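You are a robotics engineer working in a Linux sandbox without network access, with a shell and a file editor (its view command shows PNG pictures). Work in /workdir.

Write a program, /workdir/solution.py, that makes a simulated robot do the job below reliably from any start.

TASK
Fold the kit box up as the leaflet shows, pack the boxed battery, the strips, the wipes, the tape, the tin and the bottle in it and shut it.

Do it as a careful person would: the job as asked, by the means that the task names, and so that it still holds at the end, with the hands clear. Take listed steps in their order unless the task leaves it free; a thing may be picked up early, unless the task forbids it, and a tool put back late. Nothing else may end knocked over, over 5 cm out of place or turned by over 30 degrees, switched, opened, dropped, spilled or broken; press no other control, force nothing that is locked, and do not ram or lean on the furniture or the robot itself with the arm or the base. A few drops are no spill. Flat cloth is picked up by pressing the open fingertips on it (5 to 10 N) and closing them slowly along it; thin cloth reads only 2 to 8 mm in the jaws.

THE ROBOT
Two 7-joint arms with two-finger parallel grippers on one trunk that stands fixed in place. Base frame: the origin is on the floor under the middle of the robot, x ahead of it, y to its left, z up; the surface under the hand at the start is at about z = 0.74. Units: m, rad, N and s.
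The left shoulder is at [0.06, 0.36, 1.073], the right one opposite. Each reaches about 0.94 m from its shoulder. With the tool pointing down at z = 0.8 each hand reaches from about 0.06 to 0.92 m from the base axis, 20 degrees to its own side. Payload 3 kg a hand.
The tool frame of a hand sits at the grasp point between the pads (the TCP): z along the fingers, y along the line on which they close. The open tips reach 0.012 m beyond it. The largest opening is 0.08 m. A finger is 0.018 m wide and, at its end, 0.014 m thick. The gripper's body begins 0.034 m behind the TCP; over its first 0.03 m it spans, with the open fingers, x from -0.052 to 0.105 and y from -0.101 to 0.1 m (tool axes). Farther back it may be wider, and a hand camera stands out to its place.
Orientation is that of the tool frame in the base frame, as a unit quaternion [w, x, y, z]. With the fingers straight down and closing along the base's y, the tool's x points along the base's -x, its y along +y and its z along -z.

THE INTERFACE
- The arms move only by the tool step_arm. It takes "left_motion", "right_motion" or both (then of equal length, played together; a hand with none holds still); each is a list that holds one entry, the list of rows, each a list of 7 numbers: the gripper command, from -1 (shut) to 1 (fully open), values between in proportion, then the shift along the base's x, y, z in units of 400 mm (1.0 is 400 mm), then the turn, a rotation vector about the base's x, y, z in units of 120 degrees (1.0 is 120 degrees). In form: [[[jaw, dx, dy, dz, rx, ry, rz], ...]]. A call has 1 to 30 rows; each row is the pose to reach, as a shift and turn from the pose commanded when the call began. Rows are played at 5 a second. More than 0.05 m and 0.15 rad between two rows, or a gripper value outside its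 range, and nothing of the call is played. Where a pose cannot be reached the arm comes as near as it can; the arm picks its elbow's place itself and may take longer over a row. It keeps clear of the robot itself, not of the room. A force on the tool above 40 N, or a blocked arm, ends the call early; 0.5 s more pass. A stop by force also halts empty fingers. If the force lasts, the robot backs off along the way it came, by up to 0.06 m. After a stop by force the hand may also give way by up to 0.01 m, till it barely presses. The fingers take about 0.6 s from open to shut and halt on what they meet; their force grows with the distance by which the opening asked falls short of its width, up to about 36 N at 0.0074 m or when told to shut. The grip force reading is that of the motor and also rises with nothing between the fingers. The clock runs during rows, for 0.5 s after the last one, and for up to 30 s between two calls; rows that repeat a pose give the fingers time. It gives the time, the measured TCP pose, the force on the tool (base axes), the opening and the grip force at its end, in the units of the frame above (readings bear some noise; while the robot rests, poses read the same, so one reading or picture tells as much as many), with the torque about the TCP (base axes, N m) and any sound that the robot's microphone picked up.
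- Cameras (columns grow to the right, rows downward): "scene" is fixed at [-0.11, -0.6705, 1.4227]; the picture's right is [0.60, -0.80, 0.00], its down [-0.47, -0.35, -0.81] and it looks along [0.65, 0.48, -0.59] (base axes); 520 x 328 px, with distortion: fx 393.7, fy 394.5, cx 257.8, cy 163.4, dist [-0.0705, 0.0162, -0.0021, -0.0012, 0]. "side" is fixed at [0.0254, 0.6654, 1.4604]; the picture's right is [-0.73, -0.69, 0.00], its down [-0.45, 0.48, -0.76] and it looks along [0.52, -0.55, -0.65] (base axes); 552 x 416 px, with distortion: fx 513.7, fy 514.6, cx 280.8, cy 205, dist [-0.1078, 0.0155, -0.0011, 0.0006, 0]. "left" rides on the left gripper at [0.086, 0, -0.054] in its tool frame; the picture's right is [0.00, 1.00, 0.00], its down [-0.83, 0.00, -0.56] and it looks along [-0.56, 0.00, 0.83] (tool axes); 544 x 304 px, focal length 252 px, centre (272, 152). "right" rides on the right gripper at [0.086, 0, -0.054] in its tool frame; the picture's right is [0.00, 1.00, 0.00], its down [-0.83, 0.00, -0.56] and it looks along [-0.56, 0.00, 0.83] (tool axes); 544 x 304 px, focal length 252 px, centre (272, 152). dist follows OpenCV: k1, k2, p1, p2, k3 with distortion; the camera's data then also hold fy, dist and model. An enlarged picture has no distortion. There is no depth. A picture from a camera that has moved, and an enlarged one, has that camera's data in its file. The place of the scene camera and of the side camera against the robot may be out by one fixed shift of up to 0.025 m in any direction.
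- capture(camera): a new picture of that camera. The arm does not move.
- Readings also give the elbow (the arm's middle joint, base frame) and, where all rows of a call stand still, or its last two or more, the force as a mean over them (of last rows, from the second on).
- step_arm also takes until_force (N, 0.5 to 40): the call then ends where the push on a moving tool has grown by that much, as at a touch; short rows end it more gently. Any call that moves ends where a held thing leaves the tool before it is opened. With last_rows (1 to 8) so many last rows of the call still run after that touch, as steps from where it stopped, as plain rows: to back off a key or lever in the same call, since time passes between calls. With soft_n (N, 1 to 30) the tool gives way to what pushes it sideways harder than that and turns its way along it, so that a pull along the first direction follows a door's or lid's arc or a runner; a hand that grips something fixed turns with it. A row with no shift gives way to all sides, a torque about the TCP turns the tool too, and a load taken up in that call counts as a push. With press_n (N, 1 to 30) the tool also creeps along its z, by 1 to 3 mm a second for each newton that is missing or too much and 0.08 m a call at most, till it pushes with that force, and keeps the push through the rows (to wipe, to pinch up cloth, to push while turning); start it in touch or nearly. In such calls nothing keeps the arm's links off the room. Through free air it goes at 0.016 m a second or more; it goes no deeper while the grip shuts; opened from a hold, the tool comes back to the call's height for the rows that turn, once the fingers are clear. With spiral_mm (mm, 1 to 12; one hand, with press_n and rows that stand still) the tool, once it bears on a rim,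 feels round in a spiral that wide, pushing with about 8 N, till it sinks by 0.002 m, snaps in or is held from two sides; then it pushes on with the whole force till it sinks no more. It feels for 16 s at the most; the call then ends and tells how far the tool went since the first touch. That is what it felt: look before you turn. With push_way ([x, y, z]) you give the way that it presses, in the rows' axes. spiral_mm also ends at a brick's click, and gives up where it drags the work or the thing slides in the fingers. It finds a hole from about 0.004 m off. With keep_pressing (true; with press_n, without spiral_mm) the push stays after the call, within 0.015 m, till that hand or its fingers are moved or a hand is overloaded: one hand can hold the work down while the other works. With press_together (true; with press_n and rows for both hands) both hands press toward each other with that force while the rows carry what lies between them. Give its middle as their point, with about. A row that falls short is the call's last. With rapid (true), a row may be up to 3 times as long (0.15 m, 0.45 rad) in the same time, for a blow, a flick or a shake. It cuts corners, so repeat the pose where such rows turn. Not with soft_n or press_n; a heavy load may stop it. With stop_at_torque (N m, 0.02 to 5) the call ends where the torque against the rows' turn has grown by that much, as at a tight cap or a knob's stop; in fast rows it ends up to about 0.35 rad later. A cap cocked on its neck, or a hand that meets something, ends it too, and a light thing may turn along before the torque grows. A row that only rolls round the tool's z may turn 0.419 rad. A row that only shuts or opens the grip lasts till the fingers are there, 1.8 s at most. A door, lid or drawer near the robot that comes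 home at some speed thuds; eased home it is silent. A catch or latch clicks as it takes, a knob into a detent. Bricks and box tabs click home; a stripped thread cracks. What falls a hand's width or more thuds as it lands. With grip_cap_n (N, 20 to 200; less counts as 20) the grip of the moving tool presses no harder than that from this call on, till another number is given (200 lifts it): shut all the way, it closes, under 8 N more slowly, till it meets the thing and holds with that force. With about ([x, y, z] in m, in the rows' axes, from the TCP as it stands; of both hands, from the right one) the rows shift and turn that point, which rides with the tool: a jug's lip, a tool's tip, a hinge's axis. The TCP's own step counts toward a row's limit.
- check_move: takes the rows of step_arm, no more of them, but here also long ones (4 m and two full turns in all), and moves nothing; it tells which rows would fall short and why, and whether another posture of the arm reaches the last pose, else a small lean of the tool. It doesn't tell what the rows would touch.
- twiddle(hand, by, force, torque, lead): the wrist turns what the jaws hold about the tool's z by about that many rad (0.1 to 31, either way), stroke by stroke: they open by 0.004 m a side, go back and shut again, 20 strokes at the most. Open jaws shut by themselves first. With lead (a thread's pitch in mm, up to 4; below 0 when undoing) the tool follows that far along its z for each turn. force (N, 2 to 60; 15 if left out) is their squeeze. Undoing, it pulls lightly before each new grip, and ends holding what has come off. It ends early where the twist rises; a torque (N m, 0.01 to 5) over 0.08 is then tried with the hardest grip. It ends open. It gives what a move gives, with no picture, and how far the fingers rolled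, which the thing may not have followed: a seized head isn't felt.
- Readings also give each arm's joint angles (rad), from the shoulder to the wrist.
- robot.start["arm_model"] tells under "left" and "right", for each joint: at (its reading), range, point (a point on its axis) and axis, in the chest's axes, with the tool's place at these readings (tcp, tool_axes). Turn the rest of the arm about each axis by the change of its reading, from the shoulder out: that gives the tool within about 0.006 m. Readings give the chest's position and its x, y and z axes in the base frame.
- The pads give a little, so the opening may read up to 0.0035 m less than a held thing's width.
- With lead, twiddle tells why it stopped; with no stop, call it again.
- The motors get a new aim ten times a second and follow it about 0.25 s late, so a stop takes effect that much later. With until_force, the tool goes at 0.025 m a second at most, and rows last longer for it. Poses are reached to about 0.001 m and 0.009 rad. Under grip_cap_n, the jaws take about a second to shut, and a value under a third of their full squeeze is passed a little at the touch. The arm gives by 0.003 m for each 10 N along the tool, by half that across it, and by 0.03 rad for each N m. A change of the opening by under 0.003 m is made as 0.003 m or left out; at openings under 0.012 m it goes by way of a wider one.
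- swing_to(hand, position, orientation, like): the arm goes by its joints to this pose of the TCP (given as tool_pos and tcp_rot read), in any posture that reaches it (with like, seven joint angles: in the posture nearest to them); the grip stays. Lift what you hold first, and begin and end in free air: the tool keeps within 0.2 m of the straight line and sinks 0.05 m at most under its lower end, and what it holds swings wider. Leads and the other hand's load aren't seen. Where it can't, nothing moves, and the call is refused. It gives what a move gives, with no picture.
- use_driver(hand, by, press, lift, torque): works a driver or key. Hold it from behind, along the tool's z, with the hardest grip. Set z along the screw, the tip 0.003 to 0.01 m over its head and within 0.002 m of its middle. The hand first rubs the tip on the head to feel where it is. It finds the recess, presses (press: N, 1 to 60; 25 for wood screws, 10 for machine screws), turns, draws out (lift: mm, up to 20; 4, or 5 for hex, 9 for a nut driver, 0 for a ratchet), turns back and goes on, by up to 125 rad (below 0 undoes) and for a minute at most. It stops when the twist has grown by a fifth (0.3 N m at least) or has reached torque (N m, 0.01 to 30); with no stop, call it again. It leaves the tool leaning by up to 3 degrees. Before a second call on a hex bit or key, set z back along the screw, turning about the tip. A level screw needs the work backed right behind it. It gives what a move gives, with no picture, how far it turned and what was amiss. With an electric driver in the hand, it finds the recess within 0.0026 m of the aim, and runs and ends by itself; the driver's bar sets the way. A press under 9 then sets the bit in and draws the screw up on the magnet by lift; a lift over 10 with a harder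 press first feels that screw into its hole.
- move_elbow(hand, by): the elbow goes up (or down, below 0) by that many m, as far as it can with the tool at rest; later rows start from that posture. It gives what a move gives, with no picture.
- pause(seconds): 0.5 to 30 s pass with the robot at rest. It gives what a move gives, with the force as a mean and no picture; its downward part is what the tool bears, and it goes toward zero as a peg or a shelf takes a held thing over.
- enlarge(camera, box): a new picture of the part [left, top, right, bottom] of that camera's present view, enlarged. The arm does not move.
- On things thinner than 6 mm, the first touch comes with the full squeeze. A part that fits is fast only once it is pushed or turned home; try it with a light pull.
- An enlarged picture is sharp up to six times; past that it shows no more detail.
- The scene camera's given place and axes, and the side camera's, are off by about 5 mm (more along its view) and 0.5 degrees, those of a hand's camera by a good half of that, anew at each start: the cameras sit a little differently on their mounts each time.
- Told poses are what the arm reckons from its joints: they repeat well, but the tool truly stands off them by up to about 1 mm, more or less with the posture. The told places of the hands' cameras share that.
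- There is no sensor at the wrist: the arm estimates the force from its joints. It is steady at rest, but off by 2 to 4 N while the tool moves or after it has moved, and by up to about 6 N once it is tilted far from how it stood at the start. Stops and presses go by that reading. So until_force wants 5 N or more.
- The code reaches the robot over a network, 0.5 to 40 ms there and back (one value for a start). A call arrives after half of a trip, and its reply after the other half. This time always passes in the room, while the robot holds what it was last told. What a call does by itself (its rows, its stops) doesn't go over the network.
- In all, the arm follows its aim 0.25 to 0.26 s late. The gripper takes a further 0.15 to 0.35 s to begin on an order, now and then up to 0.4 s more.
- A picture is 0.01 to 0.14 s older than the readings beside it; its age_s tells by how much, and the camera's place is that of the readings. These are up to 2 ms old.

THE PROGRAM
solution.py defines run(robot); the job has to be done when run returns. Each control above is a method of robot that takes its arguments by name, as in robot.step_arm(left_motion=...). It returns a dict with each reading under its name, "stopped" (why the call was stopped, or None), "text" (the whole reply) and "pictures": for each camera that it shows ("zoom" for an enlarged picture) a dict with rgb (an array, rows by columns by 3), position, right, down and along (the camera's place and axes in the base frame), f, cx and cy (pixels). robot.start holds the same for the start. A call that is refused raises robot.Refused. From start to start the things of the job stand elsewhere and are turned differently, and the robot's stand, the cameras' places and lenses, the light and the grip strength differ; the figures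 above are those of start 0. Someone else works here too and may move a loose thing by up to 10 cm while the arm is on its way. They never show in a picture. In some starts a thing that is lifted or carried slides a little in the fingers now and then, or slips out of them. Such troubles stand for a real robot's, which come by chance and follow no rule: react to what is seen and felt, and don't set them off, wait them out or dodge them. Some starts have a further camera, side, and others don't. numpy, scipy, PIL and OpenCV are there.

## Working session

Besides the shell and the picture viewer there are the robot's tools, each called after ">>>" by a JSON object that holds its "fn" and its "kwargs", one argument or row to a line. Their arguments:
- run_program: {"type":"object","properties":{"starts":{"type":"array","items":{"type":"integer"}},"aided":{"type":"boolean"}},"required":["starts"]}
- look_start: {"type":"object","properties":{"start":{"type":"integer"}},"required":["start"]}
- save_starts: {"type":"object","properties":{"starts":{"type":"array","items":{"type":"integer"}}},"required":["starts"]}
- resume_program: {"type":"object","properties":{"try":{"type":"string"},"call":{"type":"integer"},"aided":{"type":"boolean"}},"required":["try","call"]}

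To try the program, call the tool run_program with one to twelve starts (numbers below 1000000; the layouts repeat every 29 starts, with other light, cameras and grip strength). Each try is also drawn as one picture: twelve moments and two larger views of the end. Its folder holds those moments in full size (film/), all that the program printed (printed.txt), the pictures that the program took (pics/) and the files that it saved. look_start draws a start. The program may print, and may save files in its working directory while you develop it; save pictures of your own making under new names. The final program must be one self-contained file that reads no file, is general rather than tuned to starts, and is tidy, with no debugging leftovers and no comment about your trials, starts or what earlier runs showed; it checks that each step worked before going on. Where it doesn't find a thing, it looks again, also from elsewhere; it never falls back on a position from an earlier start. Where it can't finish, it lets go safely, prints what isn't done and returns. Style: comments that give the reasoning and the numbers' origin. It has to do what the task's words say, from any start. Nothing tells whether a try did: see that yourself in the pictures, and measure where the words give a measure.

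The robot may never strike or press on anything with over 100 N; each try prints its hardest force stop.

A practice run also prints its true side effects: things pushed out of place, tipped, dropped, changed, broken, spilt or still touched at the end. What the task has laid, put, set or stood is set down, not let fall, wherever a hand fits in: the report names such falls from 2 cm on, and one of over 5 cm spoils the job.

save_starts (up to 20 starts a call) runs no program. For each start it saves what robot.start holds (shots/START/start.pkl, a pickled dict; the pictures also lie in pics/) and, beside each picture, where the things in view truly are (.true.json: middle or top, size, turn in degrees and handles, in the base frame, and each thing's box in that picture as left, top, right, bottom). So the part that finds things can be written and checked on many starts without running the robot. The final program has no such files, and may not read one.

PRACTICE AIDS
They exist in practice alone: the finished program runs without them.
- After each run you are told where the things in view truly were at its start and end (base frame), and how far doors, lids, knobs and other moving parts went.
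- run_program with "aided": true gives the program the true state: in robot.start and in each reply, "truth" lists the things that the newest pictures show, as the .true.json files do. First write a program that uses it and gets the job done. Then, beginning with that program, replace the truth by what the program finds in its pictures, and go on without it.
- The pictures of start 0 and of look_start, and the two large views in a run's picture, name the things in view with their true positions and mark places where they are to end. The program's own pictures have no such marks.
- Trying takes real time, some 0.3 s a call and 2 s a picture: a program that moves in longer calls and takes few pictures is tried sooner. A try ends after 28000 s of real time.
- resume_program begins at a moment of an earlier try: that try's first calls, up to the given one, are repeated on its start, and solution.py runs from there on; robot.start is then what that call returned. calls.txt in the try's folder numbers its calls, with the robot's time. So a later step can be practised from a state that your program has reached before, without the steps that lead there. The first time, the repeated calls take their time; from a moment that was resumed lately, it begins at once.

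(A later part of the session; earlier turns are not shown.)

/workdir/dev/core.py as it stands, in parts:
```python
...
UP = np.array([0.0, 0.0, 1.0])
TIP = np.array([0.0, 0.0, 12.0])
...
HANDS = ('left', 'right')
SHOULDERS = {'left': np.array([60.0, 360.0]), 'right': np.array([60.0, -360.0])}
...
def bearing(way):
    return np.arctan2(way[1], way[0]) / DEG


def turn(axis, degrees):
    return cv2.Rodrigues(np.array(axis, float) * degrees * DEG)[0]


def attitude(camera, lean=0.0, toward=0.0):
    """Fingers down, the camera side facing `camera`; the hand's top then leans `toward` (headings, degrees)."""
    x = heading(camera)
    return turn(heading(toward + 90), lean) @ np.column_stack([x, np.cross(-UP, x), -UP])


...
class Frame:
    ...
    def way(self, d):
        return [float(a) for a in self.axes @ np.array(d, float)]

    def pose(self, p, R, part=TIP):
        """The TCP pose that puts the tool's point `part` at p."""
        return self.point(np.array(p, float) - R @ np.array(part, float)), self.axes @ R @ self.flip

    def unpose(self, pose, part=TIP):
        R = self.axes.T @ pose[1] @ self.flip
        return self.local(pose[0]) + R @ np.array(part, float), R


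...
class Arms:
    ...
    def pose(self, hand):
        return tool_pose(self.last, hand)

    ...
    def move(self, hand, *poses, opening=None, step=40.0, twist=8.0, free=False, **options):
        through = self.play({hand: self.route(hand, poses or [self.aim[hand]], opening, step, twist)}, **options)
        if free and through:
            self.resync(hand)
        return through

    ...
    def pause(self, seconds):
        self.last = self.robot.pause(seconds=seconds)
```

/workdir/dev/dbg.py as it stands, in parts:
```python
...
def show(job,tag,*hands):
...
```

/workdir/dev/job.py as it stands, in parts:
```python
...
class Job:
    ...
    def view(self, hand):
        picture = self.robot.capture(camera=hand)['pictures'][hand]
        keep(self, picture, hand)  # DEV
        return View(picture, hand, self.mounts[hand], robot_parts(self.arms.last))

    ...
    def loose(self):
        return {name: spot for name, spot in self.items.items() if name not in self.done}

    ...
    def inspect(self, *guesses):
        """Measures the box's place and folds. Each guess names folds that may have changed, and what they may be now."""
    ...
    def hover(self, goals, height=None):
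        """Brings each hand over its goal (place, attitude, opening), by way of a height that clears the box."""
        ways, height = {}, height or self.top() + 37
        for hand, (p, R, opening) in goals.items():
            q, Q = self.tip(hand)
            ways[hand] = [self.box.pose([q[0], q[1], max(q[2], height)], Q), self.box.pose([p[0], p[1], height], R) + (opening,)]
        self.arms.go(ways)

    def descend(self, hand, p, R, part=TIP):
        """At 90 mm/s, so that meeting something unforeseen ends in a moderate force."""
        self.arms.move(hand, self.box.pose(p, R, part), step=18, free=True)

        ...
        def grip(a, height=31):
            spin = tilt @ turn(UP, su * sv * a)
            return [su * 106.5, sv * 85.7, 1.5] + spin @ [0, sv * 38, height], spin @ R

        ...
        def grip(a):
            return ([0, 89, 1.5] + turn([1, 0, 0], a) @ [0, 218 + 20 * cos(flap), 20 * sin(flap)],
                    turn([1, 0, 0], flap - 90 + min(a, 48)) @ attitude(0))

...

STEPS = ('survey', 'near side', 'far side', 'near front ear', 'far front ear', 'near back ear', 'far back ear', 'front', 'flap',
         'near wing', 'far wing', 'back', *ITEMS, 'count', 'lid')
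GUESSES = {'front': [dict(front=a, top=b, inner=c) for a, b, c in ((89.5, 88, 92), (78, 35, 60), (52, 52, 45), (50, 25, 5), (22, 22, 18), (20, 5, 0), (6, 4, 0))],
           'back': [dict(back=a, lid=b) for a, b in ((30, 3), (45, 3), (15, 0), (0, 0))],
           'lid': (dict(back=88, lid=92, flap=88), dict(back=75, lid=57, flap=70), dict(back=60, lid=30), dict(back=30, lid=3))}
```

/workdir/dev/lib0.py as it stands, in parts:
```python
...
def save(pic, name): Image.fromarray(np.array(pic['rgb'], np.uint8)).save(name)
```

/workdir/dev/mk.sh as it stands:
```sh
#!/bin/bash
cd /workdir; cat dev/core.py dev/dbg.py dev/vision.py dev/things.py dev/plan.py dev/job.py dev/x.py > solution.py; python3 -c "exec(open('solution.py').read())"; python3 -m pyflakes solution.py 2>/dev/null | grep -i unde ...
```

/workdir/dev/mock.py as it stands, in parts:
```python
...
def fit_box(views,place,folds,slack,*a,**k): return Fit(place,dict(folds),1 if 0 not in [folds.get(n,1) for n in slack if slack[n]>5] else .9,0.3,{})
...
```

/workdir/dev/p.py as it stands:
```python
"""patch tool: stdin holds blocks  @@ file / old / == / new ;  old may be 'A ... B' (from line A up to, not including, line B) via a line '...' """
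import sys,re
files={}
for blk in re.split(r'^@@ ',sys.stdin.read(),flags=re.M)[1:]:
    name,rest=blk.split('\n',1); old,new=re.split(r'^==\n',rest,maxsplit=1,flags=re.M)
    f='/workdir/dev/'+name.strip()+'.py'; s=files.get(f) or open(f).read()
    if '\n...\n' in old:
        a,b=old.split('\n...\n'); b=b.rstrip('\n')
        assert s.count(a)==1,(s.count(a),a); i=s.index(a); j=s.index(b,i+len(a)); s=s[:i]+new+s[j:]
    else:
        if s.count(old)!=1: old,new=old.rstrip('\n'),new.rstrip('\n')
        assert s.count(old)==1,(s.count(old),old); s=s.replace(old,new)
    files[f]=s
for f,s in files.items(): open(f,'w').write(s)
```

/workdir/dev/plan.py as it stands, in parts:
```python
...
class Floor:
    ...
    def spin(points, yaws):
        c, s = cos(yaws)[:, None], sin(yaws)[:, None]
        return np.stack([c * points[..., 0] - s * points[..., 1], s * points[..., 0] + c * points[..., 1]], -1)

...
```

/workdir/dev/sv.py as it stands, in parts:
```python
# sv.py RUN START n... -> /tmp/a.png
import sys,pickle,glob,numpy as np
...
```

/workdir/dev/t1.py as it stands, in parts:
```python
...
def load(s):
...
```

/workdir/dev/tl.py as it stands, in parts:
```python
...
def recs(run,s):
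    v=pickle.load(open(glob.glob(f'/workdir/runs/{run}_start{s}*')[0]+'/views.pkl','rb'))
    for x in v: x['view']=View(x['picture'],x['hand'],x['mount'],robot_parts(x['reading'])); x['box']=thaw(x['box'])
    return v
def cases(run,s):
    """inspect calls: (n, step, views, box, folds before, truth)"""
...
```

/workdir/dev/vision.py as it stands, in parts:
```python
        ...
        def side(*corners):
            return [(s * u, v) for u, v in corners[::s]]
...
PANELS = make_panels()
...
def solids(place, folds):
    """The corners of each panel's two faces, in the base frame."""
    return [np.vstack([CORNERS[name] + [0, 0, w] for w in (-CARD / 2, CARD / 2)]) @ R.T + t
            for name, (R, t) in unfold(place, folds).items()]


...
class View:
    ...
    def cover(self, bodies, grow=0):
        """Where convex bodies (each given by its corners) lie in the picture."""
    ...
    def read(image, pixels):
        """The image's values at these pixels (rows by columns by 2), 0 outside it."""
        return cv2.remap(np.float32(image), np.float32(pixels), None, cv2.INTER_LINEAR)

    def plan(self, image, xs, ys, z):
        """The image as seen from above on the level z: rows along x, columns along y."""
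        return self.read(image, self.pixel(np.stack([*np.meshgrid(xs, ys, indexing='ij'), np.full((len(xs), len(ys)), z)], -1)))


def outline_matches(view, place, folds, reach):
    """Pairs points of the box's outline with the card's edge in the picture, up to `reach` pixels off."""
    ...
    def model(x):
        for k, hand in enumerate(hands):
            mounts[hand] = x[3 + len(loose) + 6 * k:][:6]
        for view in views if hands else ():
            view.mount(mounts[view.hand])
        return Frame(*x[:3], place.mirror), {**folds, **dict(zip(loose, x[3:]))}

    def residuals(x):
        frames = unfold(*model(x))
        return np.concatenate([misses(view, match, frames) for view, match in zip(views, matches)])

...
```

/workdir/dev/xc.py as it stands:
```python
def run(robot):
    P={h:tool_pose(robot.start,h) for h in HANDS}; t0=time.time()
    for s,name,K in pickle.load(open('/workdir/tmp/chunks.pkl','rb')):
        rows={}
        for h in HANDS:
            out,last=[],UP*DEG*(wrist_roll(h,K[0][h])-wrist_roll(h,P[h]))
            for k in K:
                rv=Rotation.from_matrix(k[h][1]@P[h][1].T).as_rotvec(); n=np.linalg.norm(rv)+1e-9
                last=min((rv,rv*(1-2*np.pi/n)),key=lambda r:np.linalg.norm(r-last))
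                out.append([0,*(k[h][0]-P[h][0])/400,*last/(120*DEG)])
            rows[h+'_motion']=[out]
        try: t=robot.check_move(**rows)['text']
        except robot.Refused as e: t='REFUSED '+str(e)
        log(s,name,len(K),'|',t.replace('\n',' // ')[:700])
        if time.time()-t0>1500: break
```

```bash
cd /workdir && grep -n "unsure_folds\|apart" dev/*.py | grep -v "job_v\|core_v" | head; python3 dev/p.py <<'E'
@@ vision
    good = np.concatenate([match['names'] for match in matches])[abs(residuals(x)) < 1.5]
...
def search_box
==
    matches, unsure = [outline_matches(view, *model(x), reaches[-1]) for view in views], np.sqrt(np.diag(np.linalg.inv(H)))
    share = (abs(residuals(x)) < 1.5).sum() / max(sum(len(match['seen']) for match in matches), 30)
    misfit = sum(((view.cover(solids(*model(x))) > 0) != view.card)[view.free].sum() for view in views)
    return Fit(*model(x), share, max(*unsure[:2], 2 * unsure[2]), misfit)


# The share of the outline that is found, the place's uncertainty in mm, and the pixels that box and card don't have in common.
Fit = collections.namedtuple('Fit', 'place folds share unsure misfit')


E
cat > dev/t11.py <<'E'
exec(open('/workdir/dev/tl.py').read())
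from multiprocessing import Pool
def one(a):
  run,s=a; o=''
  for n,step,views,box,folds,tf in cases(run,s):
    if step in PANELS and step not in GUESSES and (step in folds or 'ear' in step):
        ears=[step.replace('side',e) for e in ('front ear','back ear')] if 'side' in step else []
        base={**{e:-10 for k in folds if 'side' in k and k!=step for e in (k.replace('side','front ear'),k.replace('side','back ear'))},**folds}
        if run!='066': base=folds
        fs=[fit_box(views,box,{**base,step:a,**dict.fromkeys(ears,-8*(a>70))},{**dict.fromkeys(base,1.5),**{e:8 for e in base if 'ear' in e and base[e]<0},step:30,**dict.fromkeys(ears,10)}) for a in (88,45,15,0)]
        o+=f"{run} {s} {n} {step} true {tf.get(step,np.nan):.0f} | "+' | '.join(f'{f.folds[step]:.0f} {f.share:.2f} {f.misfit}'+('*' if f.misfit==min(g.misfit for g in fs) else '') for f in fs)+' '+' '.join(f'{fs[0].folds[e]:.0f}/{tf.get(e,np.nan):.0f}' for e in ears)+'\n'
  return o
with Pool(4) as P:
    for o in P.map(one,[('066',s) for s in (87,89,91,97)]+[('062',s) for s in (58,61,62,80)]): print(o,end='')
E
nproc; time python3 dev/t11.py
```

```text
dev/core.py:163:        """Rows through the poses, at most `step` mm and `twist` degrees apart."""
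dev/job.py:111:    def stand_back(self, apart=0):
dev/job.py:114:        for hand, v in ((self.F, -110 - apart), (self.B, 230 + apart)):
dev/vision.py:216:Fit = collections.namedtuple('Fit', 'place folds share unsure unsure_folds')
2
066 87 40 near side true 0 | 96 0.63 18550 | -1 1.00 3988* | -1 1.00 3989 | -2 1.00 3991 -8/0 -8/0
066 87 63 near side true 1 | 95 0.63 18890 | 1 1.00 4212 | -0 1.00 4209 | -1 1.00 4196* -8/0 -7/0
066 87 90 near side true 88 | 87 0.98 4038* | 65 0.76 7469 | 15 0.73 17983 | -0 0.72 18803 -21/-23 -21/-23
066 87 158 far side true nan | 85 0.88 4169* | 85 0.88 4173 | 3 0.84 4755 | 3 0.84 4789 -10/nan -10/nan
066 87 172 near front ear true -18 | 87 0.77 4244 | 43 0.75 4229 | -16 0.82 3770 | -17 0.82 3761* 
066 87 177 near front ear true -18 | 85 0.80 4333 | 41 0.80 4310 | -16 0.82 3967 | -16 0.82 3966* 
066 87 182 near front ear true -18 | 83 0.79 4296 | 46 0.75 4304 | -15 0.81 3941 | -16 0.81 3841* 
066 87 187 near front ear true -18 | 84 0.81 4273 | 45 0.76 4302 | -15 0.83 3935 | -15 0.83 3927* 
066 87 192 near front ear true -18 | 83 0.80 4315 | 44 0.76 4305 | -15 0.82 3937* | -15 0.85 3968 
066 89 44 near side true 87 | 86 0.99 3890* | 79 0.88 4414 | 14 0.73 18437 | -1 0.72 19006 -16/-17 -16/-17
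066 89 101 far side true nan | 85 0.96 2624* | 85 0.90 2890 | 4 0.92 3188 | 4 0.92 3179 -9/nan -10/nan
066 89 106 far side true nan | 85 0.90 2783* | 85 0.90 2792 | 4 0.86 3451 | 4 0.86 3452 -10/nan -10/nan
066 89 114 far side true nan | 85 0.90 2906* | 84 0.90 2955 | 4 0.87 3518 | 4 0.87 3520 -10/nan -10/nan
066 89 122 far side true nan | 85 0.95 2781* | 85 0.95 2804 | 4 0.92 3347 | 4 0.92 3347 -10/nan -10/nan
066 89 255 flap true 74 | 76 0.97 2413* | 75 0.97 2424 | 75 0.97 2422 | -2 0.89 3899 
066 89 282 near wing true 97 | 102 0.98 2521* | 72 0.92 3173 | 16 0.90 7141 | 0 0.90 7434 
066 89 287 near wing true 97 | 100 0.96 2595* | 75 0.91 3047 | 15 0.88 7482 | 0 0.88 7804 
066 89 303 near wing true 98 | 105 0.97 2431* | 76 0.93 2748 | 15 0.89 7187 | 0 0.88 7557 
066 89 330 far wing true nan | 94 0.98 2654 | 94 0.98 2653* | -7 0.94 3203 | -7 0.94 3202 
066 91 44 near side true 86 | 84 0.97 2121* | 80 0.91 2614 | 15 0.74 16342 | 1 0.73 17086 -14/-15 -14/-15
066 91 100 far side true nan | 84 0.96 1632* | 83 0.96 1661 | 6 0.92 2166 | 6 0.92 2170 -7/nan -5/nan
066 91 139 near back ear true -15 | 86 0.95 1780 | 48 0.94 1760 | -13 0.97 1467* | -13 0.97 1469 
066 91 274 flap true 75 | 76 0.99 959* | 76 0.99 961 | 76 0.99 971 | -4 0.90 2469 
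066 91 300 near wing true 98 | 107 0.96 1013* | 75 0.90 1415 | 16 0.87 5650 | 0 0.87 6084 
066 91 327 far wing true nan | 94 0.97 1145* | 94 0.97 1145* | -8 0.94 1681 | -8 0.94 1670 
066 97 44 near side true 87 | 84 0.97 3073* | 79 0.90 3490 | 14 0.73 17789 | 0 0.73 18488 -15/-17 -15/-17
066 97 86 far side true nan | 88 0.84 3232 | 0 0.91 2417 | 0 0.91 2411* | 0 0.90 2411* -8/nan -7/nan
066 97 101 far side true nan | 87 0.88 3767 | 1 0.95 2955 | 1 0.95 2951* | 1 0.95 2952 -9/nan -7/nan
066 97 116 far side true nan | 88 0.84 3249 | 0 0.91 2411 | 0 0.91 2408* | 0 0.91 2409 -8/nan -7/nan
066 97 131 far side true nan | 88 0.84 3529 | 0 0.91 2719* | 0 0.91 2720 | 0 0.91 2720 -9/nan -7/nan
062 58 40 near side true 1 | 95 0.62 19050 | 2 1.00 3746 | 1 1.00 3733 | 1 1.00 3727* -8/0 -8/0
062 58 67 near side true 82 | 81 1.00 3333* | 81 0.99 3364 | 15 0.73 19057 | 0 0.72 19617 0/-1 1/-1
062 58 136 far side true nan | 81 0.99 2752* | 81 0.99 2760 | 9 0.95 3452 | 9 0.95 3464 -1/nan -1/nan
062 61 44 near side true 82 | 80 1.00 1962 | 80 1.00 1961* | 15 0.73 17279 | 0 0.73 17992 0/-1 1/-1
062 61 82 far side true nan | 81 1.00 1313* | 81 1.00 1314 | 9 0.95 1866 | 9 0.95 1866 -2/nan -2/nan
062 61 216 flap true 74 | 75 0.95 1701 | 75 0.95 1687 | 74 0.95 1679* | -76 0.81 3653 
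062 61 242 near wing true 97 | 100 0.95 1475* | 72 0.89 2119 | 16 0.87 6144 | 0 0.87 6555 
062 61 269 far wing true nan | 95 0.94 1575* | 95 0.93 1577 | -9 0.90 2118 | -9 0.90 2120 
062 62 45 near side true 82 | 79 0.98 2023* | 79 0.98 2068 | 15 0.73 17399 | 0 0.73 18114 1/-1 -0/-1
062 62 101 far side true nan | 80 0.99 1399 | 79 0.99 1371* | 11 0.94 1910 | 11 0.94 1912 -3/nan -3/nan
062 62 240 flap true 74 | 76 0.86 2170 | 76 0.86 2167* | 76 0.86 2171 | -3 0.79 3692 
062 62 267 near wing true 98 | 96 0.97 1778* | 74 0.92 2209 | 16 0.89 6335 | 0 0.89 6816 
062 62 283 far wing true nan | 83 0.93 1933 | 3 0.97 1476 | 3 0.97 1474 | 3 0.97 1418* 
062 62 306 far wing true nan | 72 0.94 1924 | 17 0.97 1498* | 16 0.97 1508 | 16 0.97 1506 
062 80 44 near side true 81 | 80 0.98 1013 | 80 0.98 973* | 15 0.73 16264 | 0 0.72 16858 1/-1 -0/-1
062 80 101 far side true nan | 81 0.99 1604 | 80 0.99 1594* | 9 0.94 2291 | 9 0.94 2290 -1/nan -2/nan
real	0m8.442s
user	0m14.436s
sys	0m2.042s
```

```bash
cd /workdir && python3 dev/p.py <<'E'
@@ job
        self.attempt = self.misses = 0
==
        self.attempt, self.misses = 0, []
@@ job
    def stand_back(self, apart=0):
==
    def stand_back(self):
@@ job
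((self.F, -110 - apart), (self.B, 230 + apart)):
==
((self.F, -110), (self.B, 230)):
@@ job
            fit = max(fits, key=lambda f: f.share)
==
            fit = min(fits, key=lambda f: f.misfit)
@@ job
        self.inspect(*[{name: a} for a in (forecast, 45, 15, 0)])
==
        # Pushed far over, a side bends its ears back against the flat front and back walls.
        ears = [ear for ear, panel in PANELS.items() if panel[0] == name and 'ear' in ear.split()]
        self.inspect(*[{name: a, **dict.fromkeys(ears, -10 * (a > 70))} for a in (forecast, 45, 15, 0)])
@@ job
(self.misses % 2 == 1)
==
(len(self.misses) % 2 == 1)
@@ job
((su * sv * bearing(spin[:, 0]) + 20) % 360 - 20))
==
((su * sv * bearing(spin[:, 0]) + 90) % 360 - 90))
@@ job
    def fold_back(self):
==
    def tuck_back_ears(self, angle):
        """An ear that rests short of square overhangs the back wall's crease and jams it. One finger gets it farther than a pinch."""
        for su in (1, -1):
            def behind(a, off=0, w=30):
                p = [su * 106.5, 85.7, w] + turn(UP, su * a) @ [su * (1.5 + off), 42, 0]
                return self.box.pose(p, attitude(-90, np.interp(a, (90, 140), (14, 22)), 90), TIP + [9, -13 * su, 0])

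            p, R = self.box.unpose(behind(88, 8))
            self.hover({self.B: (p, R, 0)})
            self.descend(self.B, p, R)
            angles = np.linspace(88, angle, 10)
            self.arms.move(self.B, *[behind(a) for a in angles])
            show(self, 'tucked ear', self.B, self.F)  # DEV
            self.arms.pause(6)
            self.arms.move(self.B, *[behind(a) for a in angles[-2::-2]], behind(88, 4), behind(88, 4, 70))
            self.view(self.B); show(self, 'left ear', self.B, self.F)  # DEV

    def fold_back(self):
@@ job
        arms.move(F, opening=0, grip_cap_n=20)
        if start < 20:
            self.descend(B, *grip(start))
==
        arms.move(F, opening=0, grip_cap_n=20)
        self.tuck_back_ears(min(160 + 5 * self.attempt, 170))
        if start < 20:
            self.hover({B: (*grip(start), 40)})
            self.descend(B, *grip(start))
@@ job
        self.hover({F: ((0, -85.7), attitude(0), 40), B: (*grip(start), 40)})
==
        self.hover({F: ((0, -85.7), attitude(0), 40), B: ((50, 160), attitude(0), 0)})
@@ job
        self.inspect(*[dict(back=a, lid=b) for a, b in ((30, 3), (45, 3), (15, 0), (0, 0))])
        if self.folds['back'] + self.folds['lid'] < 20:
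==
        self.inspect(*GUESSES['back'])
        # A back wall that jams halfway rests near 14 degrees, and the lid's crease has given instead.
        if self.folds['back'] + self.folds['lid'] * (self.attempt > 1) < 20:
@@ job
self.edge, self.loose(), 'near side' in self.done)
==
self.edge, self.loose(), self.misses)
@@ job
                self.misses = 0
==
                self.misses = []
@@ job
                self.misses += 'out of reach' in str(why)
==
                self.misses += [self.box.origin] if 'out of reach' in str(why) and name != 'survey' else []
@@ job
((30, 3), (45, 3), (15, 0), (0, 0))],
==
((30, 3), (45, 3), (14, 22), (15, 0), (0, 0))],
@@ plan
def plan_place(box, folds, to_fold, leaflet, edge, items, may_move):
    """The best place to work on the box, and the items that lie in its way or in the fingers' there."""
    square = 0 if box.mirror else 180
==
def plan_place(box, folds, to_fold, leaflet, edge, items, misses):
    """The best place to work on the box, away from those where the arms fell short, and the items that lie in the way."""
    square, may_move = 0 if box.mirror else 180, 'near side' not in to_fold
@@ plan
    cost += (askew / 8) ** 2 + ((places[:, 1] * side[0] - 50) / 80) ** 2
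==
    cost += (askew / 8) ** 2 + ((places[:, 1] * side[0] - 50) / 80) ** 2
    # Close to its shoulder, B's wrist swings out into F's way to the far side.
    cost += 30 * (np.linalg.norm(places[:, :2] - SHOULDERS[HANDS[not box.mirror]], axis=1) < 510) * ('far side' in to_fold)
    cost += sum(60 * np.exp(-((places[:, :2] - miss[:2]) ** 2).sum(1) / 40 ** 2) for miss in misses)
E
grep -n "plan_place" dev/*.py | grep -v job_v; cat dev/allmock.sh; cat dev/cm.py; cat dev/x.py | head -5
```

```text
dev/job.py:567:            goal, blocked, cost = plan_place(self.box, self.folds, to_fold, self.leaflet, self.edge, self.loose(), self.misses)
dev/plan.py:68:def plan_place(box, folds, to_fold, leaflet, edge, items, misses):
dev/t8.py:17:    t0=time.time(); goal,blocked,cost=plan_place(place,{'near side':80},TO,L,edge,items,True)
cd /workdir; dev/mk.sh; (for k in 0 1; do python3 dev/mock.py $(seq $k 2 28) -v > tmp/m$k.txt 2>&1 & done; wait; cat tmp/m[01].txt | grep '!!!!\|Trace\|Error\| done ' | cut -c1-150 | grep -v 'done 20')
python3 dev/chunks.py $(seq 0 28); cat dev/core.py dev/dbg.py dev/xc.py > solution.py
import re,sys,pickle,numpy as np,glob
src=open('/workdir/dev/core.py').read(); exec(src)
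C=pickle.load(open('/workdir/tmp/chunks.pkl','rb'))
L=open(glob.glob(f'/workdir/runs/{sys.argv[1]}_*')[0]+'/log.txt').read().splitlines()
out=[]
for (s,name,K),l in zip(C,L):
    for m in re.finditer(r'(left|right) hand would fall short: row ([\d, ]+) \(row (\d+): ([^;(]*)[^;]*; short by ([\d.]+) m and ([\d.]+) rad',l):
        h=m[1]; r=int(m[3])-1; r0=int(m[2].split(',')[0])-1
        def d(h,r):
            p,R=K[r][h]; return f"{h[0]}({p[0]:.0f},{p[1]:.0f},{p[2]-752:.0f}) c{bearing(R[:,0])%360:.0f} w{wrist_roll(h,K[r][h]):.0f} l{np.degrees(np.arccos(-R[2,2])):.0f}"
        out.append((name,m[4][:12],f"{s:2d} {name:10s} {h[0]} rows {m[2].replace(' ','')}/{len(K)} {m[4].replace('the arm would meet the ','').replace(' at its end','')} {float(m[5])*1000:.0f}mm {float(m[6])/DEG:.0f}d {d(h,r)}"+(' '+d(HANDS[h=='left'],r) if 'meet' in m[4] else '')))
for o in sorted(out,key=lambda o:o[:2]): print(o[2])
def body(j):
    j.work()
def run(robot): harness(robot,body)
```

```bash
cd /workdir && python3 dev/p.py <<'E'
@@ job
if panel[0] == name and 'ear' in ear.split()]
==
if panel[0] == name]
E
cat dev/mock.py; cat dev/chunks.py; cat dev/xc.py; dev/mk.sh; python3 dev/mock.py 0 4 10 22
```

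```text
"""offline smoke test: kinematic robot, faked vision"""
import sys,os
os.chdir('/workdir/tmp')
src=open('/workdir/solution.py').read(); exec(compile(src,'solution.py','exec'))
LAY=pickle.load(open('/workdir/tmp/lay.pkl','rb'))
class Mock:
    class Refused(Exception): pass
    def __init__(s):
        s.P={'left':[np.array([651.,215,1034]),attitude(180),80.],'right':[np.array([489.,-343,1034]),attitude(180),80.]}; s.t=0; s.start=s.r(); s.worst=0
    def r(s,text=''):
        o=dict(clock=s.t,stopped=None,text=text,pictures={'left':0,'right':0})
        for h,(p,R,g) in s.P.items():
            q=Rotation.from_matrix(R).as_quat(); o.update({h+'_tool_pos':list(p/1000),h+'_tcp_rot':[q[3],*q[:3]],h+'_opening':g/1000,h+'_wrist_force':[0,0,25*(p[2]<762)],h+'_ft_torque':[0,0,0],h+'_joint angles':[0]*7})
        return o
    def step_arm(s,**k):
        rec={}
        for h in HANDS:
            if h+'_motion' not in k: continue
            rec[h]=[]
            rows=np.array(k[h+'_motion'][0]); assert 1<=len(rows)<=30 and abs(rows).max()<=1,rows
            p0,R0,_=s.P[h]; pp,RR=p0,R0
            for row in rows:
                p,R=p0+row[1:4]*400,Rotation.from_rotvec(row[4:]*120*DEG).as_matrix()@R0
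                if np.linalg.norm(p-pp)>50 or Rotation.from_matrix(R@RR.T).magnitude()>0.15+0.269*(abs(R[:,2]@RR[:,2])>0.99999): raise AssertionError(('row too long',np.linalg.norm(p-pp),Rotation.from_matrix(R@RR.T).magnitude()))
                pp,RR=p,R; rec[h].append((p,R))
                if 'until_force' in k and k['until_force']==7 and False: break
            g=(row[0]+1)*40
            if g<1 and 'grip_cap_n' in k:
                near=[n for n,sp in J.items.items() if np.linalg.norm(sp.middle-p)<25]
                g=ITEMS[near[0]][int(abs(wrap(bearing(R[:,0])-J.items[near[0]].yaw,180))<45)] if near else 2.6
            elif g<1 and s.P[h][2]>1 and J.held.get(h) or g<1 and 2<s.P[h][2]<3: g=s.P[h][2]
            s.P[h]=[p+UP*(2.9 if k.get('until_force')==7 else 0),R,g]; n=len(rows)
        s.t+=0.5+0.2*n
        for i in range(n): TRACK.append((J.done[-1] if J.done else '',{h:rec[h][i] if h in rec else (s.P[h][0],s.P[h][1]) for h in HANDS}))
        return s.r('heard: click, click')
    def pause(s,seconds): s.t+=seconds; return s.r()
    def capture(s,camera): return s.r()
Job.view=lambda s,h:None
def fit_box(views,place,folds,slack,*a,**k): return Fit(place,dict(folds),1 if 0 not in [folds.get(n,1) for n in slack if slack[n]>5] else .9,0.3,{})
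def seen(*a): pass
def lid_slope(*a): return 180,1
def item_seen(*a): pass
def find_clutter(*a): return np.empty((0,3))
def find_item(view,name,level,near=None,*a,**k): return [Spot(np.array(near),J.items[name].yaw,0.9)]
def log(*a):
    t=' '.join(map(str,a))
    if '!!!!' in t or 'Traceback' in t or '-v' in sys.argv and t[0]!='#': print(t)
for s in [int(a) for a in sys.argv[1:] if a[0]!='-']:
    o,yaw,c,a,edge,items=LAY[s]; f=c-heading(a)[:2]*96.5
    search_box=lambda *a:Frame(*o[:2],yaw)
    find_table_edge=lambda *_:edge
    find_leaflet=lambda *_:Leaflet(f-heading(a+90)[:2]*224,f+heading(a+90)[:2]*224,740)
    agree=lambda views,name,*_:J.items.get(name) or Spot(*items.get(name,(np.array([600.,450,749]),0,1)))
    TRACK=[]; R=Mock(); spy=Spy(R); J=Job(spy); t0=time.time()
    J.work(); print(s,'done',len(J.done),'of',len(STEPS),'t=%.0f'%R.t,'calls',spy.n,'cpu %.0f'%(time.time()-t0))
    pickle.dump(TRACK,open(f'/workdir/tmp/track{s}.pkl','wb'))
import pickle,sys,itertools,numpy as np
from scipy.spatial.transform import Rotation as Ro
H=('left','right'); out=[]
def dev(T,i,j):
    w,best=0,None
    for h in H:
        P=np.array([t[h][0] for t in T[i:j+1]]); R=Ro.from_matrix([t[h][1] for t in T[i:j+1]])
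        k=np.linspace(0,1,j-i+1)[:,None]; d=P[-1]-P[0]; L=np.linalg.norm(d)
        u=np.clip((P-P[0])@d/L**2,0,1)[:,None] if L>30 else k
        e=np.linalg.norm(P-P[0]-u*d,axis=1)/12
        rv=(R[-1]*R[0].inv()).as_rotvec()
        e=np.maximum(e,(R*(Ro.from_rotvec(u*rv)*R[0]).inv()).magnitude()/0.2)
        if np.linalg.norm(rv)>0.7: e[len(e)//2]=max(e[len(e)//2],1.01)
        if e[1:-1].size and e[1:-1].max()>w: w,best=e[1:-1].max(),i+1+e[1:-1].argmax()
    return w,best
def thin(T,n=27):
    keep=[0,len(T)-1]
    while True:
        w,b=max((dev(T,i,j) for i,j in zip(keep,keep[1:])),key=lambda x:x[0])
        if w<1 or len(keep)>=n: return [T[k] for k in keep],w
        keep=sorted(keep+[b])
STEPS=['survey','near side','far side','near front ear','far front ear','near back ear','far back ear','front','flap','near wing','far wing','back','battery','strips','wipes','tape','tin','bottle','lid']
for s in map(int,sys.argv[1:]):
    TR=pickle.load(open(f'/workdir/tmp/track{s}.pkl','rb'))
    for prev,g in itertools.groupby(TR,key=lambda t:t[0]):
        if prev=='': continue
        T=[t[1] for t in g]; name=STEPS[STEPS.index(prev)+1]
        # split where both hands are high
        cuts=[0]+[i for i in range(1,len(T)-1) if all(T[i][h][0][2]>1000 for h in H) and not all(T[i-1][h][0][2]>1000 for h in H)]+[len(T)-1]
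        for a,b in zip(cuts,cuts[1:]):
            if b-a>8:
                K,w=thin(T[a:b+1]); lead={h:(np.r_[K[0][h][0][:2],max(K[0][h][0][2],900)],K[0][h][1]) for h in H}
                if name in('far back ear',): K=[]
                if K: out.append((s,name,[lead]+K))
pickle.dump(out,open('/workdir/tmp/chunks.pkl','wb')); print(len(out),'chunks',np.mean([len(c[2]) for c in out]))
def run(robot):
    P={h:tool_pose(robot.start,h) for h in HANDS}; t0=time.time()
    for s,name,K in pickle.load(open('/workdir/tmp/chunks.pkl','rb')):
        rows={}
        for h in HANDS:
            out,last=[],UP*DEG*(wrist_roll(h,K[0][h])-wrist_roll(h,P[h]))
            for k in K:
                rv=Rotation.from_matrix(k[h][1]@P[h][1].T).as_rotvec(); n=np.linalg.norm(rv)+1e-9
                last=min((rv,rv*(1-2*np.pi/n)),key=lambda r:np.linalg.norm(r-last))
                out.append([0,*(k[h][0]-P[h][0])/400,*last/(120*DEG)])
            rows[h+'_motion']=[out]
        try: t=robot.check_move(**rows)['text']
        except robot.Refused as e: t='REFUSED '+str(e)
        log(s,name,len(K),'|',t.replace('\n',' // ')[:700])
        if time.time()-t0>1500: break
01:50:09Traceback (most recent call last):
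  File "/workdir/dev/mock.py", line 55, in <module>
    J.work(); print(s,'done',len(J.done),'of',len(STEPS),'t=%.0f'%R.t,'calls',spy.n,'cpu %.0f'%(time.time()-t0))
    ~~~~~~^^
  File "solution.py", line 1808, in work
  File "solution.py", line 1793, in step
  File "solution.py", line 1199, in fold_side
  File "solution.py", line 1185, in expect
  File "solution.py", line 1180, in measure
  File "solution.py", line 1024, in inspect
TypeError: '<' not supported between instances of 'dict' and 'dict'
```

```bash
cd /workdir && python3 - <<'E'
s=open('dev/mock.py').read()
s=s.replace("1 if 0 not in [folds.get(n,1) for n in slack if slack[n]>5] else .9,0.3,{})","1,0.3,0 if 0 not in [folds.get(n,1) for n in slack if slack[n]>5] else 9)")
open('dev/mock.py','w').write(s)
s=open('dev/chunks.py').read()
s=s.replace("'bottle','lid']","'bottle','count','lid']").replace("if name in('far back ear',): K=[]","if name in('far back ear',) or ONLY and name not in ONLY: K=[]").replace("H=('left','right'); out=[]","import os; ONLY=os.environ.get('ONLY','').split(',') if os.environ.get('ONLY') else None\nH=('left','right'); out=[]")
open('dev/chunks.py','w').write(s)
E
time ONLY="back,far side" bash dev/allmock.sh
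```

```text
01:50:18
!!!! UPSET Upset('there is no room to take the tin') ['make_room', 'put_aside', 'pick']
!!!! UPSET Upset('there is no room to take the tin') ['make_room', 'put_aside', 'pick']
!!!! UPSET Upset('there is no room to take the tin') ['make_room', 'put_aside', 'pick']
!!!! UPSET Upset('there is no room to take the tin') ['make_room', 'put_aside', 'pick']
!!!! UPSET Upset('there is no room to take the tin') ['make_room', 'put_aside', 'pick']
!!!! UPSET Upset('there is no room to take the tin') ['make_room', 'put_aside', 'pick']
10 done 11 of 20 t=554 calls 270 cpu 22
95 chunks 19.042105263157893
real	1m51.542s
user	2m43.227s
sys	0m11.023s
```

```bash
cd /workdir && cp solution.py tmp/sol_cm.py && dev/mk.sh && python3 dev/mock.py 10 -v | cut -c1-170 | head -60; python3 -c "
import pickle
L=pickle.load(open('/workdir/tmp/lay.pkl','rb'))[10]; print(L)"; cp tmp/sol_cm.py solution.py
```

```text
01:52:20
==== survey #0 t=0
   #1 heard: click, click
   #2 heard: click, click
   #3 heard: click, click
   #4 heard: click, click
survey 1 {'left': array([0., 0., 0., 0., 0., 0.]), 'right': array([0., 0., 0., 0., 0., 0.])}
edge [280.   0.] leaflet [ 694. -149.  740.] clutter 0 {'battery': [339.0, 248.0], 'strips': [426.0, -597.0], 'wipes': [453.0, 233.0], 'tape': [448.0, -504.0], 'tin': [60
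   #5 heard: click, click
   #6 heard: click, click
   #7 heard: click, click
survey 1 {'left': array([0., 0., 0., 0., 0., 0.]), 'right': array([0., 0., 0., 0., 0., 0.])}
==== near side #7 t=19
plan [471. -76.] -174 [] 140.0
   #8 heard: click, click
   #9 heard: click, click
   #10 heard: click, click
   #11 heard: click, click
   #12 heard: click, click
   #13 heard: click, click
   #14 heard: click, click
   #15 heard: click, click
   #16 heard: click, click
   #17 heard: click, click
   #18 heard: click, click
   #19 heard: click, click
   #20 heard: click, click
   #21 heard: click, click
   #22 heard: click, click
   #23 heard: click, click
   #24 heard: click, click
   #25 heard: click, click
   #26 heard: click, click
   #28 heard: click, click
   #29 heard: click, click
==== far side #29 t=65
plan [452. 156.] 177 ['battery', 'wipes', 'tin'] 19.4
aside battery [715.  248.  748.5] 0 3.7600033244666156
grasp battery [339. 248. 748.] 20 cost 0.2 left -160 70.0 True
   #30 heard: click, click
   #31 heard: click, click
   #32 heard: click, click
   #33 heard: click, click
   #34 heard: click, click
   #35 heard: click, click
   #36 heard: click, click
in hand battery [(0.9, [0.0, 0.0, 0.0], 20)]
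   #37 heard: click, click
   #38 heard: click, click
   #39 heard: click, click
   #40 heard: click, click
   #41 heard: click, click
   #42 heard: click, click
plan [452. 156.] 177 ['wipes', 'tin'] 14.4
aside wipes [685. 158. 749.] 90 5.200787067003042
grasp wipes [453. 233. 749.] 148 cost 0.3 left 148 68.0 True
   #43 heard: click, click
   #44 heard: click, click
   #45 heard: click, click
   #46 heard: click, click
   #47 heard: click, click
(array([471., -76., 740.]), -174.0, array([ 788.0847184 , -127.04281048]), np.float64(13.15202801925557), (np.float64(280.0), 0), {'battery': (array([339., 248., 748.]), 20.0, 1), 'strips': (array([ 426., -597.,  748.]), 134.0, 1), 'wipes': (array([453., 233., 749.]), 148.0, 1), 'tape': (array([ 448., -504.,  750.]), -108.0, 1), 'tin': (array([605., 198., 749.]), 109.0, 1), 'bottle': (array([ 571., -525.,  749.]), -150.0, 1)})
```

>>> {"fn": "run_program", "kwargs": {
  "starts": [29],
  "aided": true
}}

```text
start 29: the program ran to its end; ended at 1 s after 95 calls; force stops 0; side effects: none; picture: runs/067_start29/film.png
truly, at the start (base frame, m): kit box middle [0.446, -0.032, 0.741], turned -158.0 degrees; boxed battery middle [0.569, 0.376, 0.748], turned -137.0 degrees; kit box inside top [0.446, -0.034, 0.743], turned -158.0 degrees; strips middle [0.537, -0.457, 0.748], turned -13.0 degrees; wipes middle [0.529, 0.225, 0.749], turned -56.0 degrees; tape middle [0.355, -0.427, 0.75], turned -60.0 degrees; tin middle [0.647, 0.205, 0.749], turned 153.0 degrees; bottle middle [0.628, -0.455, 0.749], turned -126.0 degrees; kit box lid flap middle [0.569, -0.336, 0.741], turned to 0.0 degrees (shut 90.0, open 0.0); kit box right lid wing middle [0.418, -0.288, 0.741], turned to 0.0 degrees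 (shut 90.0, open 0.0); kit box lid middle [0.53, -0.239, 0.741], turned to 0.0 degrees (shut 90.0, open 0.0); kit box left front ear middle [0.524, 0.124, 0.741], turned to -0.0 degrees (shut 90.0, open 0.0); kit box wall top middle [0.392, 0.1, 0.741], turned to -0.0 degrees (shut 90.0, open 0.0); kit box front wall middle [0.403, 0.074, 0.741], turned to -0.0 degrees (shut 90.0, open 0.0); kit box inner wall middle [0.382, 0.126, 0.741], turned to -0.0 degrees (shut 90.0, open 0.0); kit box left lid wing middle [0.643, -0.196, 0.741], turned to 0.0 degrees (shut 90.0, open 0.0)
truly, at the end (base frame, m): kit box middle [0.446, -0.032, 0.741], turned -158.0 degrees; boxed battery middle [0.569, 0.376, 0.748], turned -137.0 degrees; kit box inside top [0.446, -0.034, 0.743], turned -158.0 degrees; strips middle [0.537, -0.457, 0.748], turned -13.0 degrees; wipes middle [0.529, 0.225, 0.749], turned -56.0 degrees; tape middle [0.355, -0.427, 0.75], turned -60.0 degrees; tin middle [0.647, 0.205, 0.749], turned 153.0 degrees; bottle middle [0.628, -0.455, 0.749], turned -126.0 degrees; kit box lid flap middle [0.569, -0.336, 0.741], turned to 0.0 degrees (shut 90.0, open 0.0); kit box right lid wing middle [0.418, -0.288, 0.741], turned to 0.0 degrees (shut 90.0, open 0.0); kit box lid middle [0.53, -0.239, 0.741], turned to 0.0 degrees (shut 90.0, open 0.0); kit box left front ear middle [0.524, 0.124, 0.741], turned to -0.0 degrees (shut 90.0, open 0.0); kit box wall top middle [0.392, 0.1, 0.741], turned to -0.0 degrees (shut 90.0, open 0.0); kit box front wall middle [0.403, 0.074, 0.741], turned to -0.0 degrees (shut 90.0, open 0.0); kit box inner wall middle [0.382, 0.126, 0.741], turned to -0.0 degrees (shut 90.0, open 0.0); kit box left lid wing middle [0.643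, -0.196, 0.741], turned to 0.0 degrees (shut 90.0, open 0.0)
truly, parts that move: kit box lid flap turns from 90 (shut) to 0 (open) degrees: 0 at the start, 0 to 0 on the way, 0 at the end; kit box right lid wing turns from 90 (shut) to 0 (open) degrees: 0 at the start, 0 to 0 on the way, 0 at the end; kit box lid turns from 90 (shut) to 0 (open) degrees: 0 at the start, 0 to 0 on the way, 0 at the end; kit box left front ear turns from 90 (shut) to 0 (open) degrees: -0 at the start, -0 to -0 on the way, -0 at the end; kit box wall top turns from 90 (shut) to 0 (open) degrees: -0 at the start, -0 to -0 on the way, -0 at the end; kit box front wall turns from 90 (shut) to 0 (open) degrees: -0 at the start, -0 to -0 on the way, -0 at the end; kit box inner wall turns from 90 (shut) to 0 (open) degrees: -0 at the start, -0 to -0 on the way, -0 at the end; kit box left lid wing turns from 90 (shut) to 0 (open) degrees: 0 at the start, 0 to 0 on the way, 0 at the end
```

```bash
cd /workdir && python3 dev/cm.py 067; dev/mk.sh; python3 dev/mock.py 10 -v | grep -v heard | cut -c1-170 | sed -n 8,60p
```

```text
01:54:21
plan [452. 156.] 177 ['battery', 'wipes', 'tin'] 19.4
aside battery [715.  248.  748.5] 0 3.7600033244666156
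grasp battery [339. 248. 748.] 20 cost 0.2 left -160 70.0 True
in hand battery [(0.9, [0.0, 0.0, 0.0], 20)]
plan [452. 156.] 177 ['wipes', 'tin'] 14.4
aside wipes [685. 158. 749.] 90 5.200787067003042
grasp wipes [453. 233. 749.] 148 cost 0.3 left 148 68.0 True
in hand wipes [(0.9, [0.0, 0.0, 0.0], 58)]
plan [452. 156.] 177 ['tin'] 9.4
aside tin [685.  83. 749.] 0 113.92974560997023
grasp tin [605. 198. 749.] 109 cost 0.0 left 180 62.0 True
in hand tin [(0.9, [0.0, 0.0, 0.0], -26)]
plan [452. 156.] 177 [] 4.4
plan [452. 156.] 177 [] 0.4
==== near front ear #98 t=204
plan [452. 156.] 177 [] -6.0
==== far front ear #111 t=232
plan [452. 156.] 177 [] -7.2
==== near back ear #120 t=254
plan [452. 156.] 177 [] -7.2
==== far back ear #133 t=282
plan [452. 156.] 177 [] -7.2
==== front #142 t=304
plan [452. 156.] 177 [] -8.1
==== flap #186 t=385
plan [452. 156.] 177 [] -8.1
==== near wing #208 t=432
plan [452. 156.] 177 [] -8.1
==== far wing #230 t=480
plan [452. 156.] 177 [] -8.1
==== back #252 t=529
plan [452. 156.] 177 ['tin'] -8.1
aside tin [625.  98. 749.] 0 104.04837811749752
grasp tin [685.  83. 749.] 135 cost 112.5 left 135 62.0 False
!!!! UPSET Upset('there is no room to take the tin') ['make_room', 'put_aside', 'pick']
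==== back #252 t=529
plan [452. 156.] 177 ['tin'] -8.1
aside tin [625.  98. 749.] 0 104.04837811749752
grasp tin [685.  83. 749.] 135 cost 112.5 left 135 62.0 False
!!!! UPSET Upset('there is no room to take the tin') ['make_room', 'put_aside', 'pick']
==== back #255 t=533
plan [452. 156.] 177 ['tin'] -8.1
aside tin [625.  98. 749.] 0 104.04837811749752
grasp tin [685.  83. 749.] 135 cost 112.5 left 135 62.0 False
!!!! UPSET Upset('there is no room to take the tin') ['make_room', 'put_aside', 'pick']
==== back #258 t=537
plan [452. 156.] 177 ['tin'] -8.1
aside tin [625.  98. 749.] 0 104.04837811749752
grasp tin [685.  83. 749.] 135 cost 112.5 left 135 62.0 False
!!!! UPSET Upset('there is no room to take the tin') ['make_room', 'put_aside', 'pick']
==== back #261 t=542
plan [452. 156.] 177 ['tin'] -8.1
aside tin [625.  98. 749.] 0 104.04837811749752
```

```bash
cd /workdir && cat > dev/t12.py <<'E'
exec(open('/workdir/dev/tl.py').read())
ims=[]
for run,s in (('066',87),('066',89),('066',91),('066',97),('062',58),('062',61),('062',62),('062',80)):
    v=recs(run,s)[:8]; xs,ys=np.arange(1150,150,-4.),np.arange(1100,-1200,-4.)
    acc=[np.where(x['view'].plan(x['view'].free,xs,ys,740)[...,None]>.99,x['view'].plan(x['view'].rgb,xs,ys,740),np.nan) for x in v]
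    im=np.uint8(np.clip(np.nan_to_num(np.nanmedian(acc,0))*110,0,255))
    for y in range(-1000,1001,200): cv2.putText(im,str(y),(int((1100-y)/4)-12,245),0,0.35,(255,255,0))
    ims.append(im)
Image.fromarray(np.vstack([np.hstack(ims[i:i+2]) for i in range(0,8,2)])).save('/tmp/a.png')
E
python3 dev/t12.py 2>/dev/null
```

```text
(no output)
```

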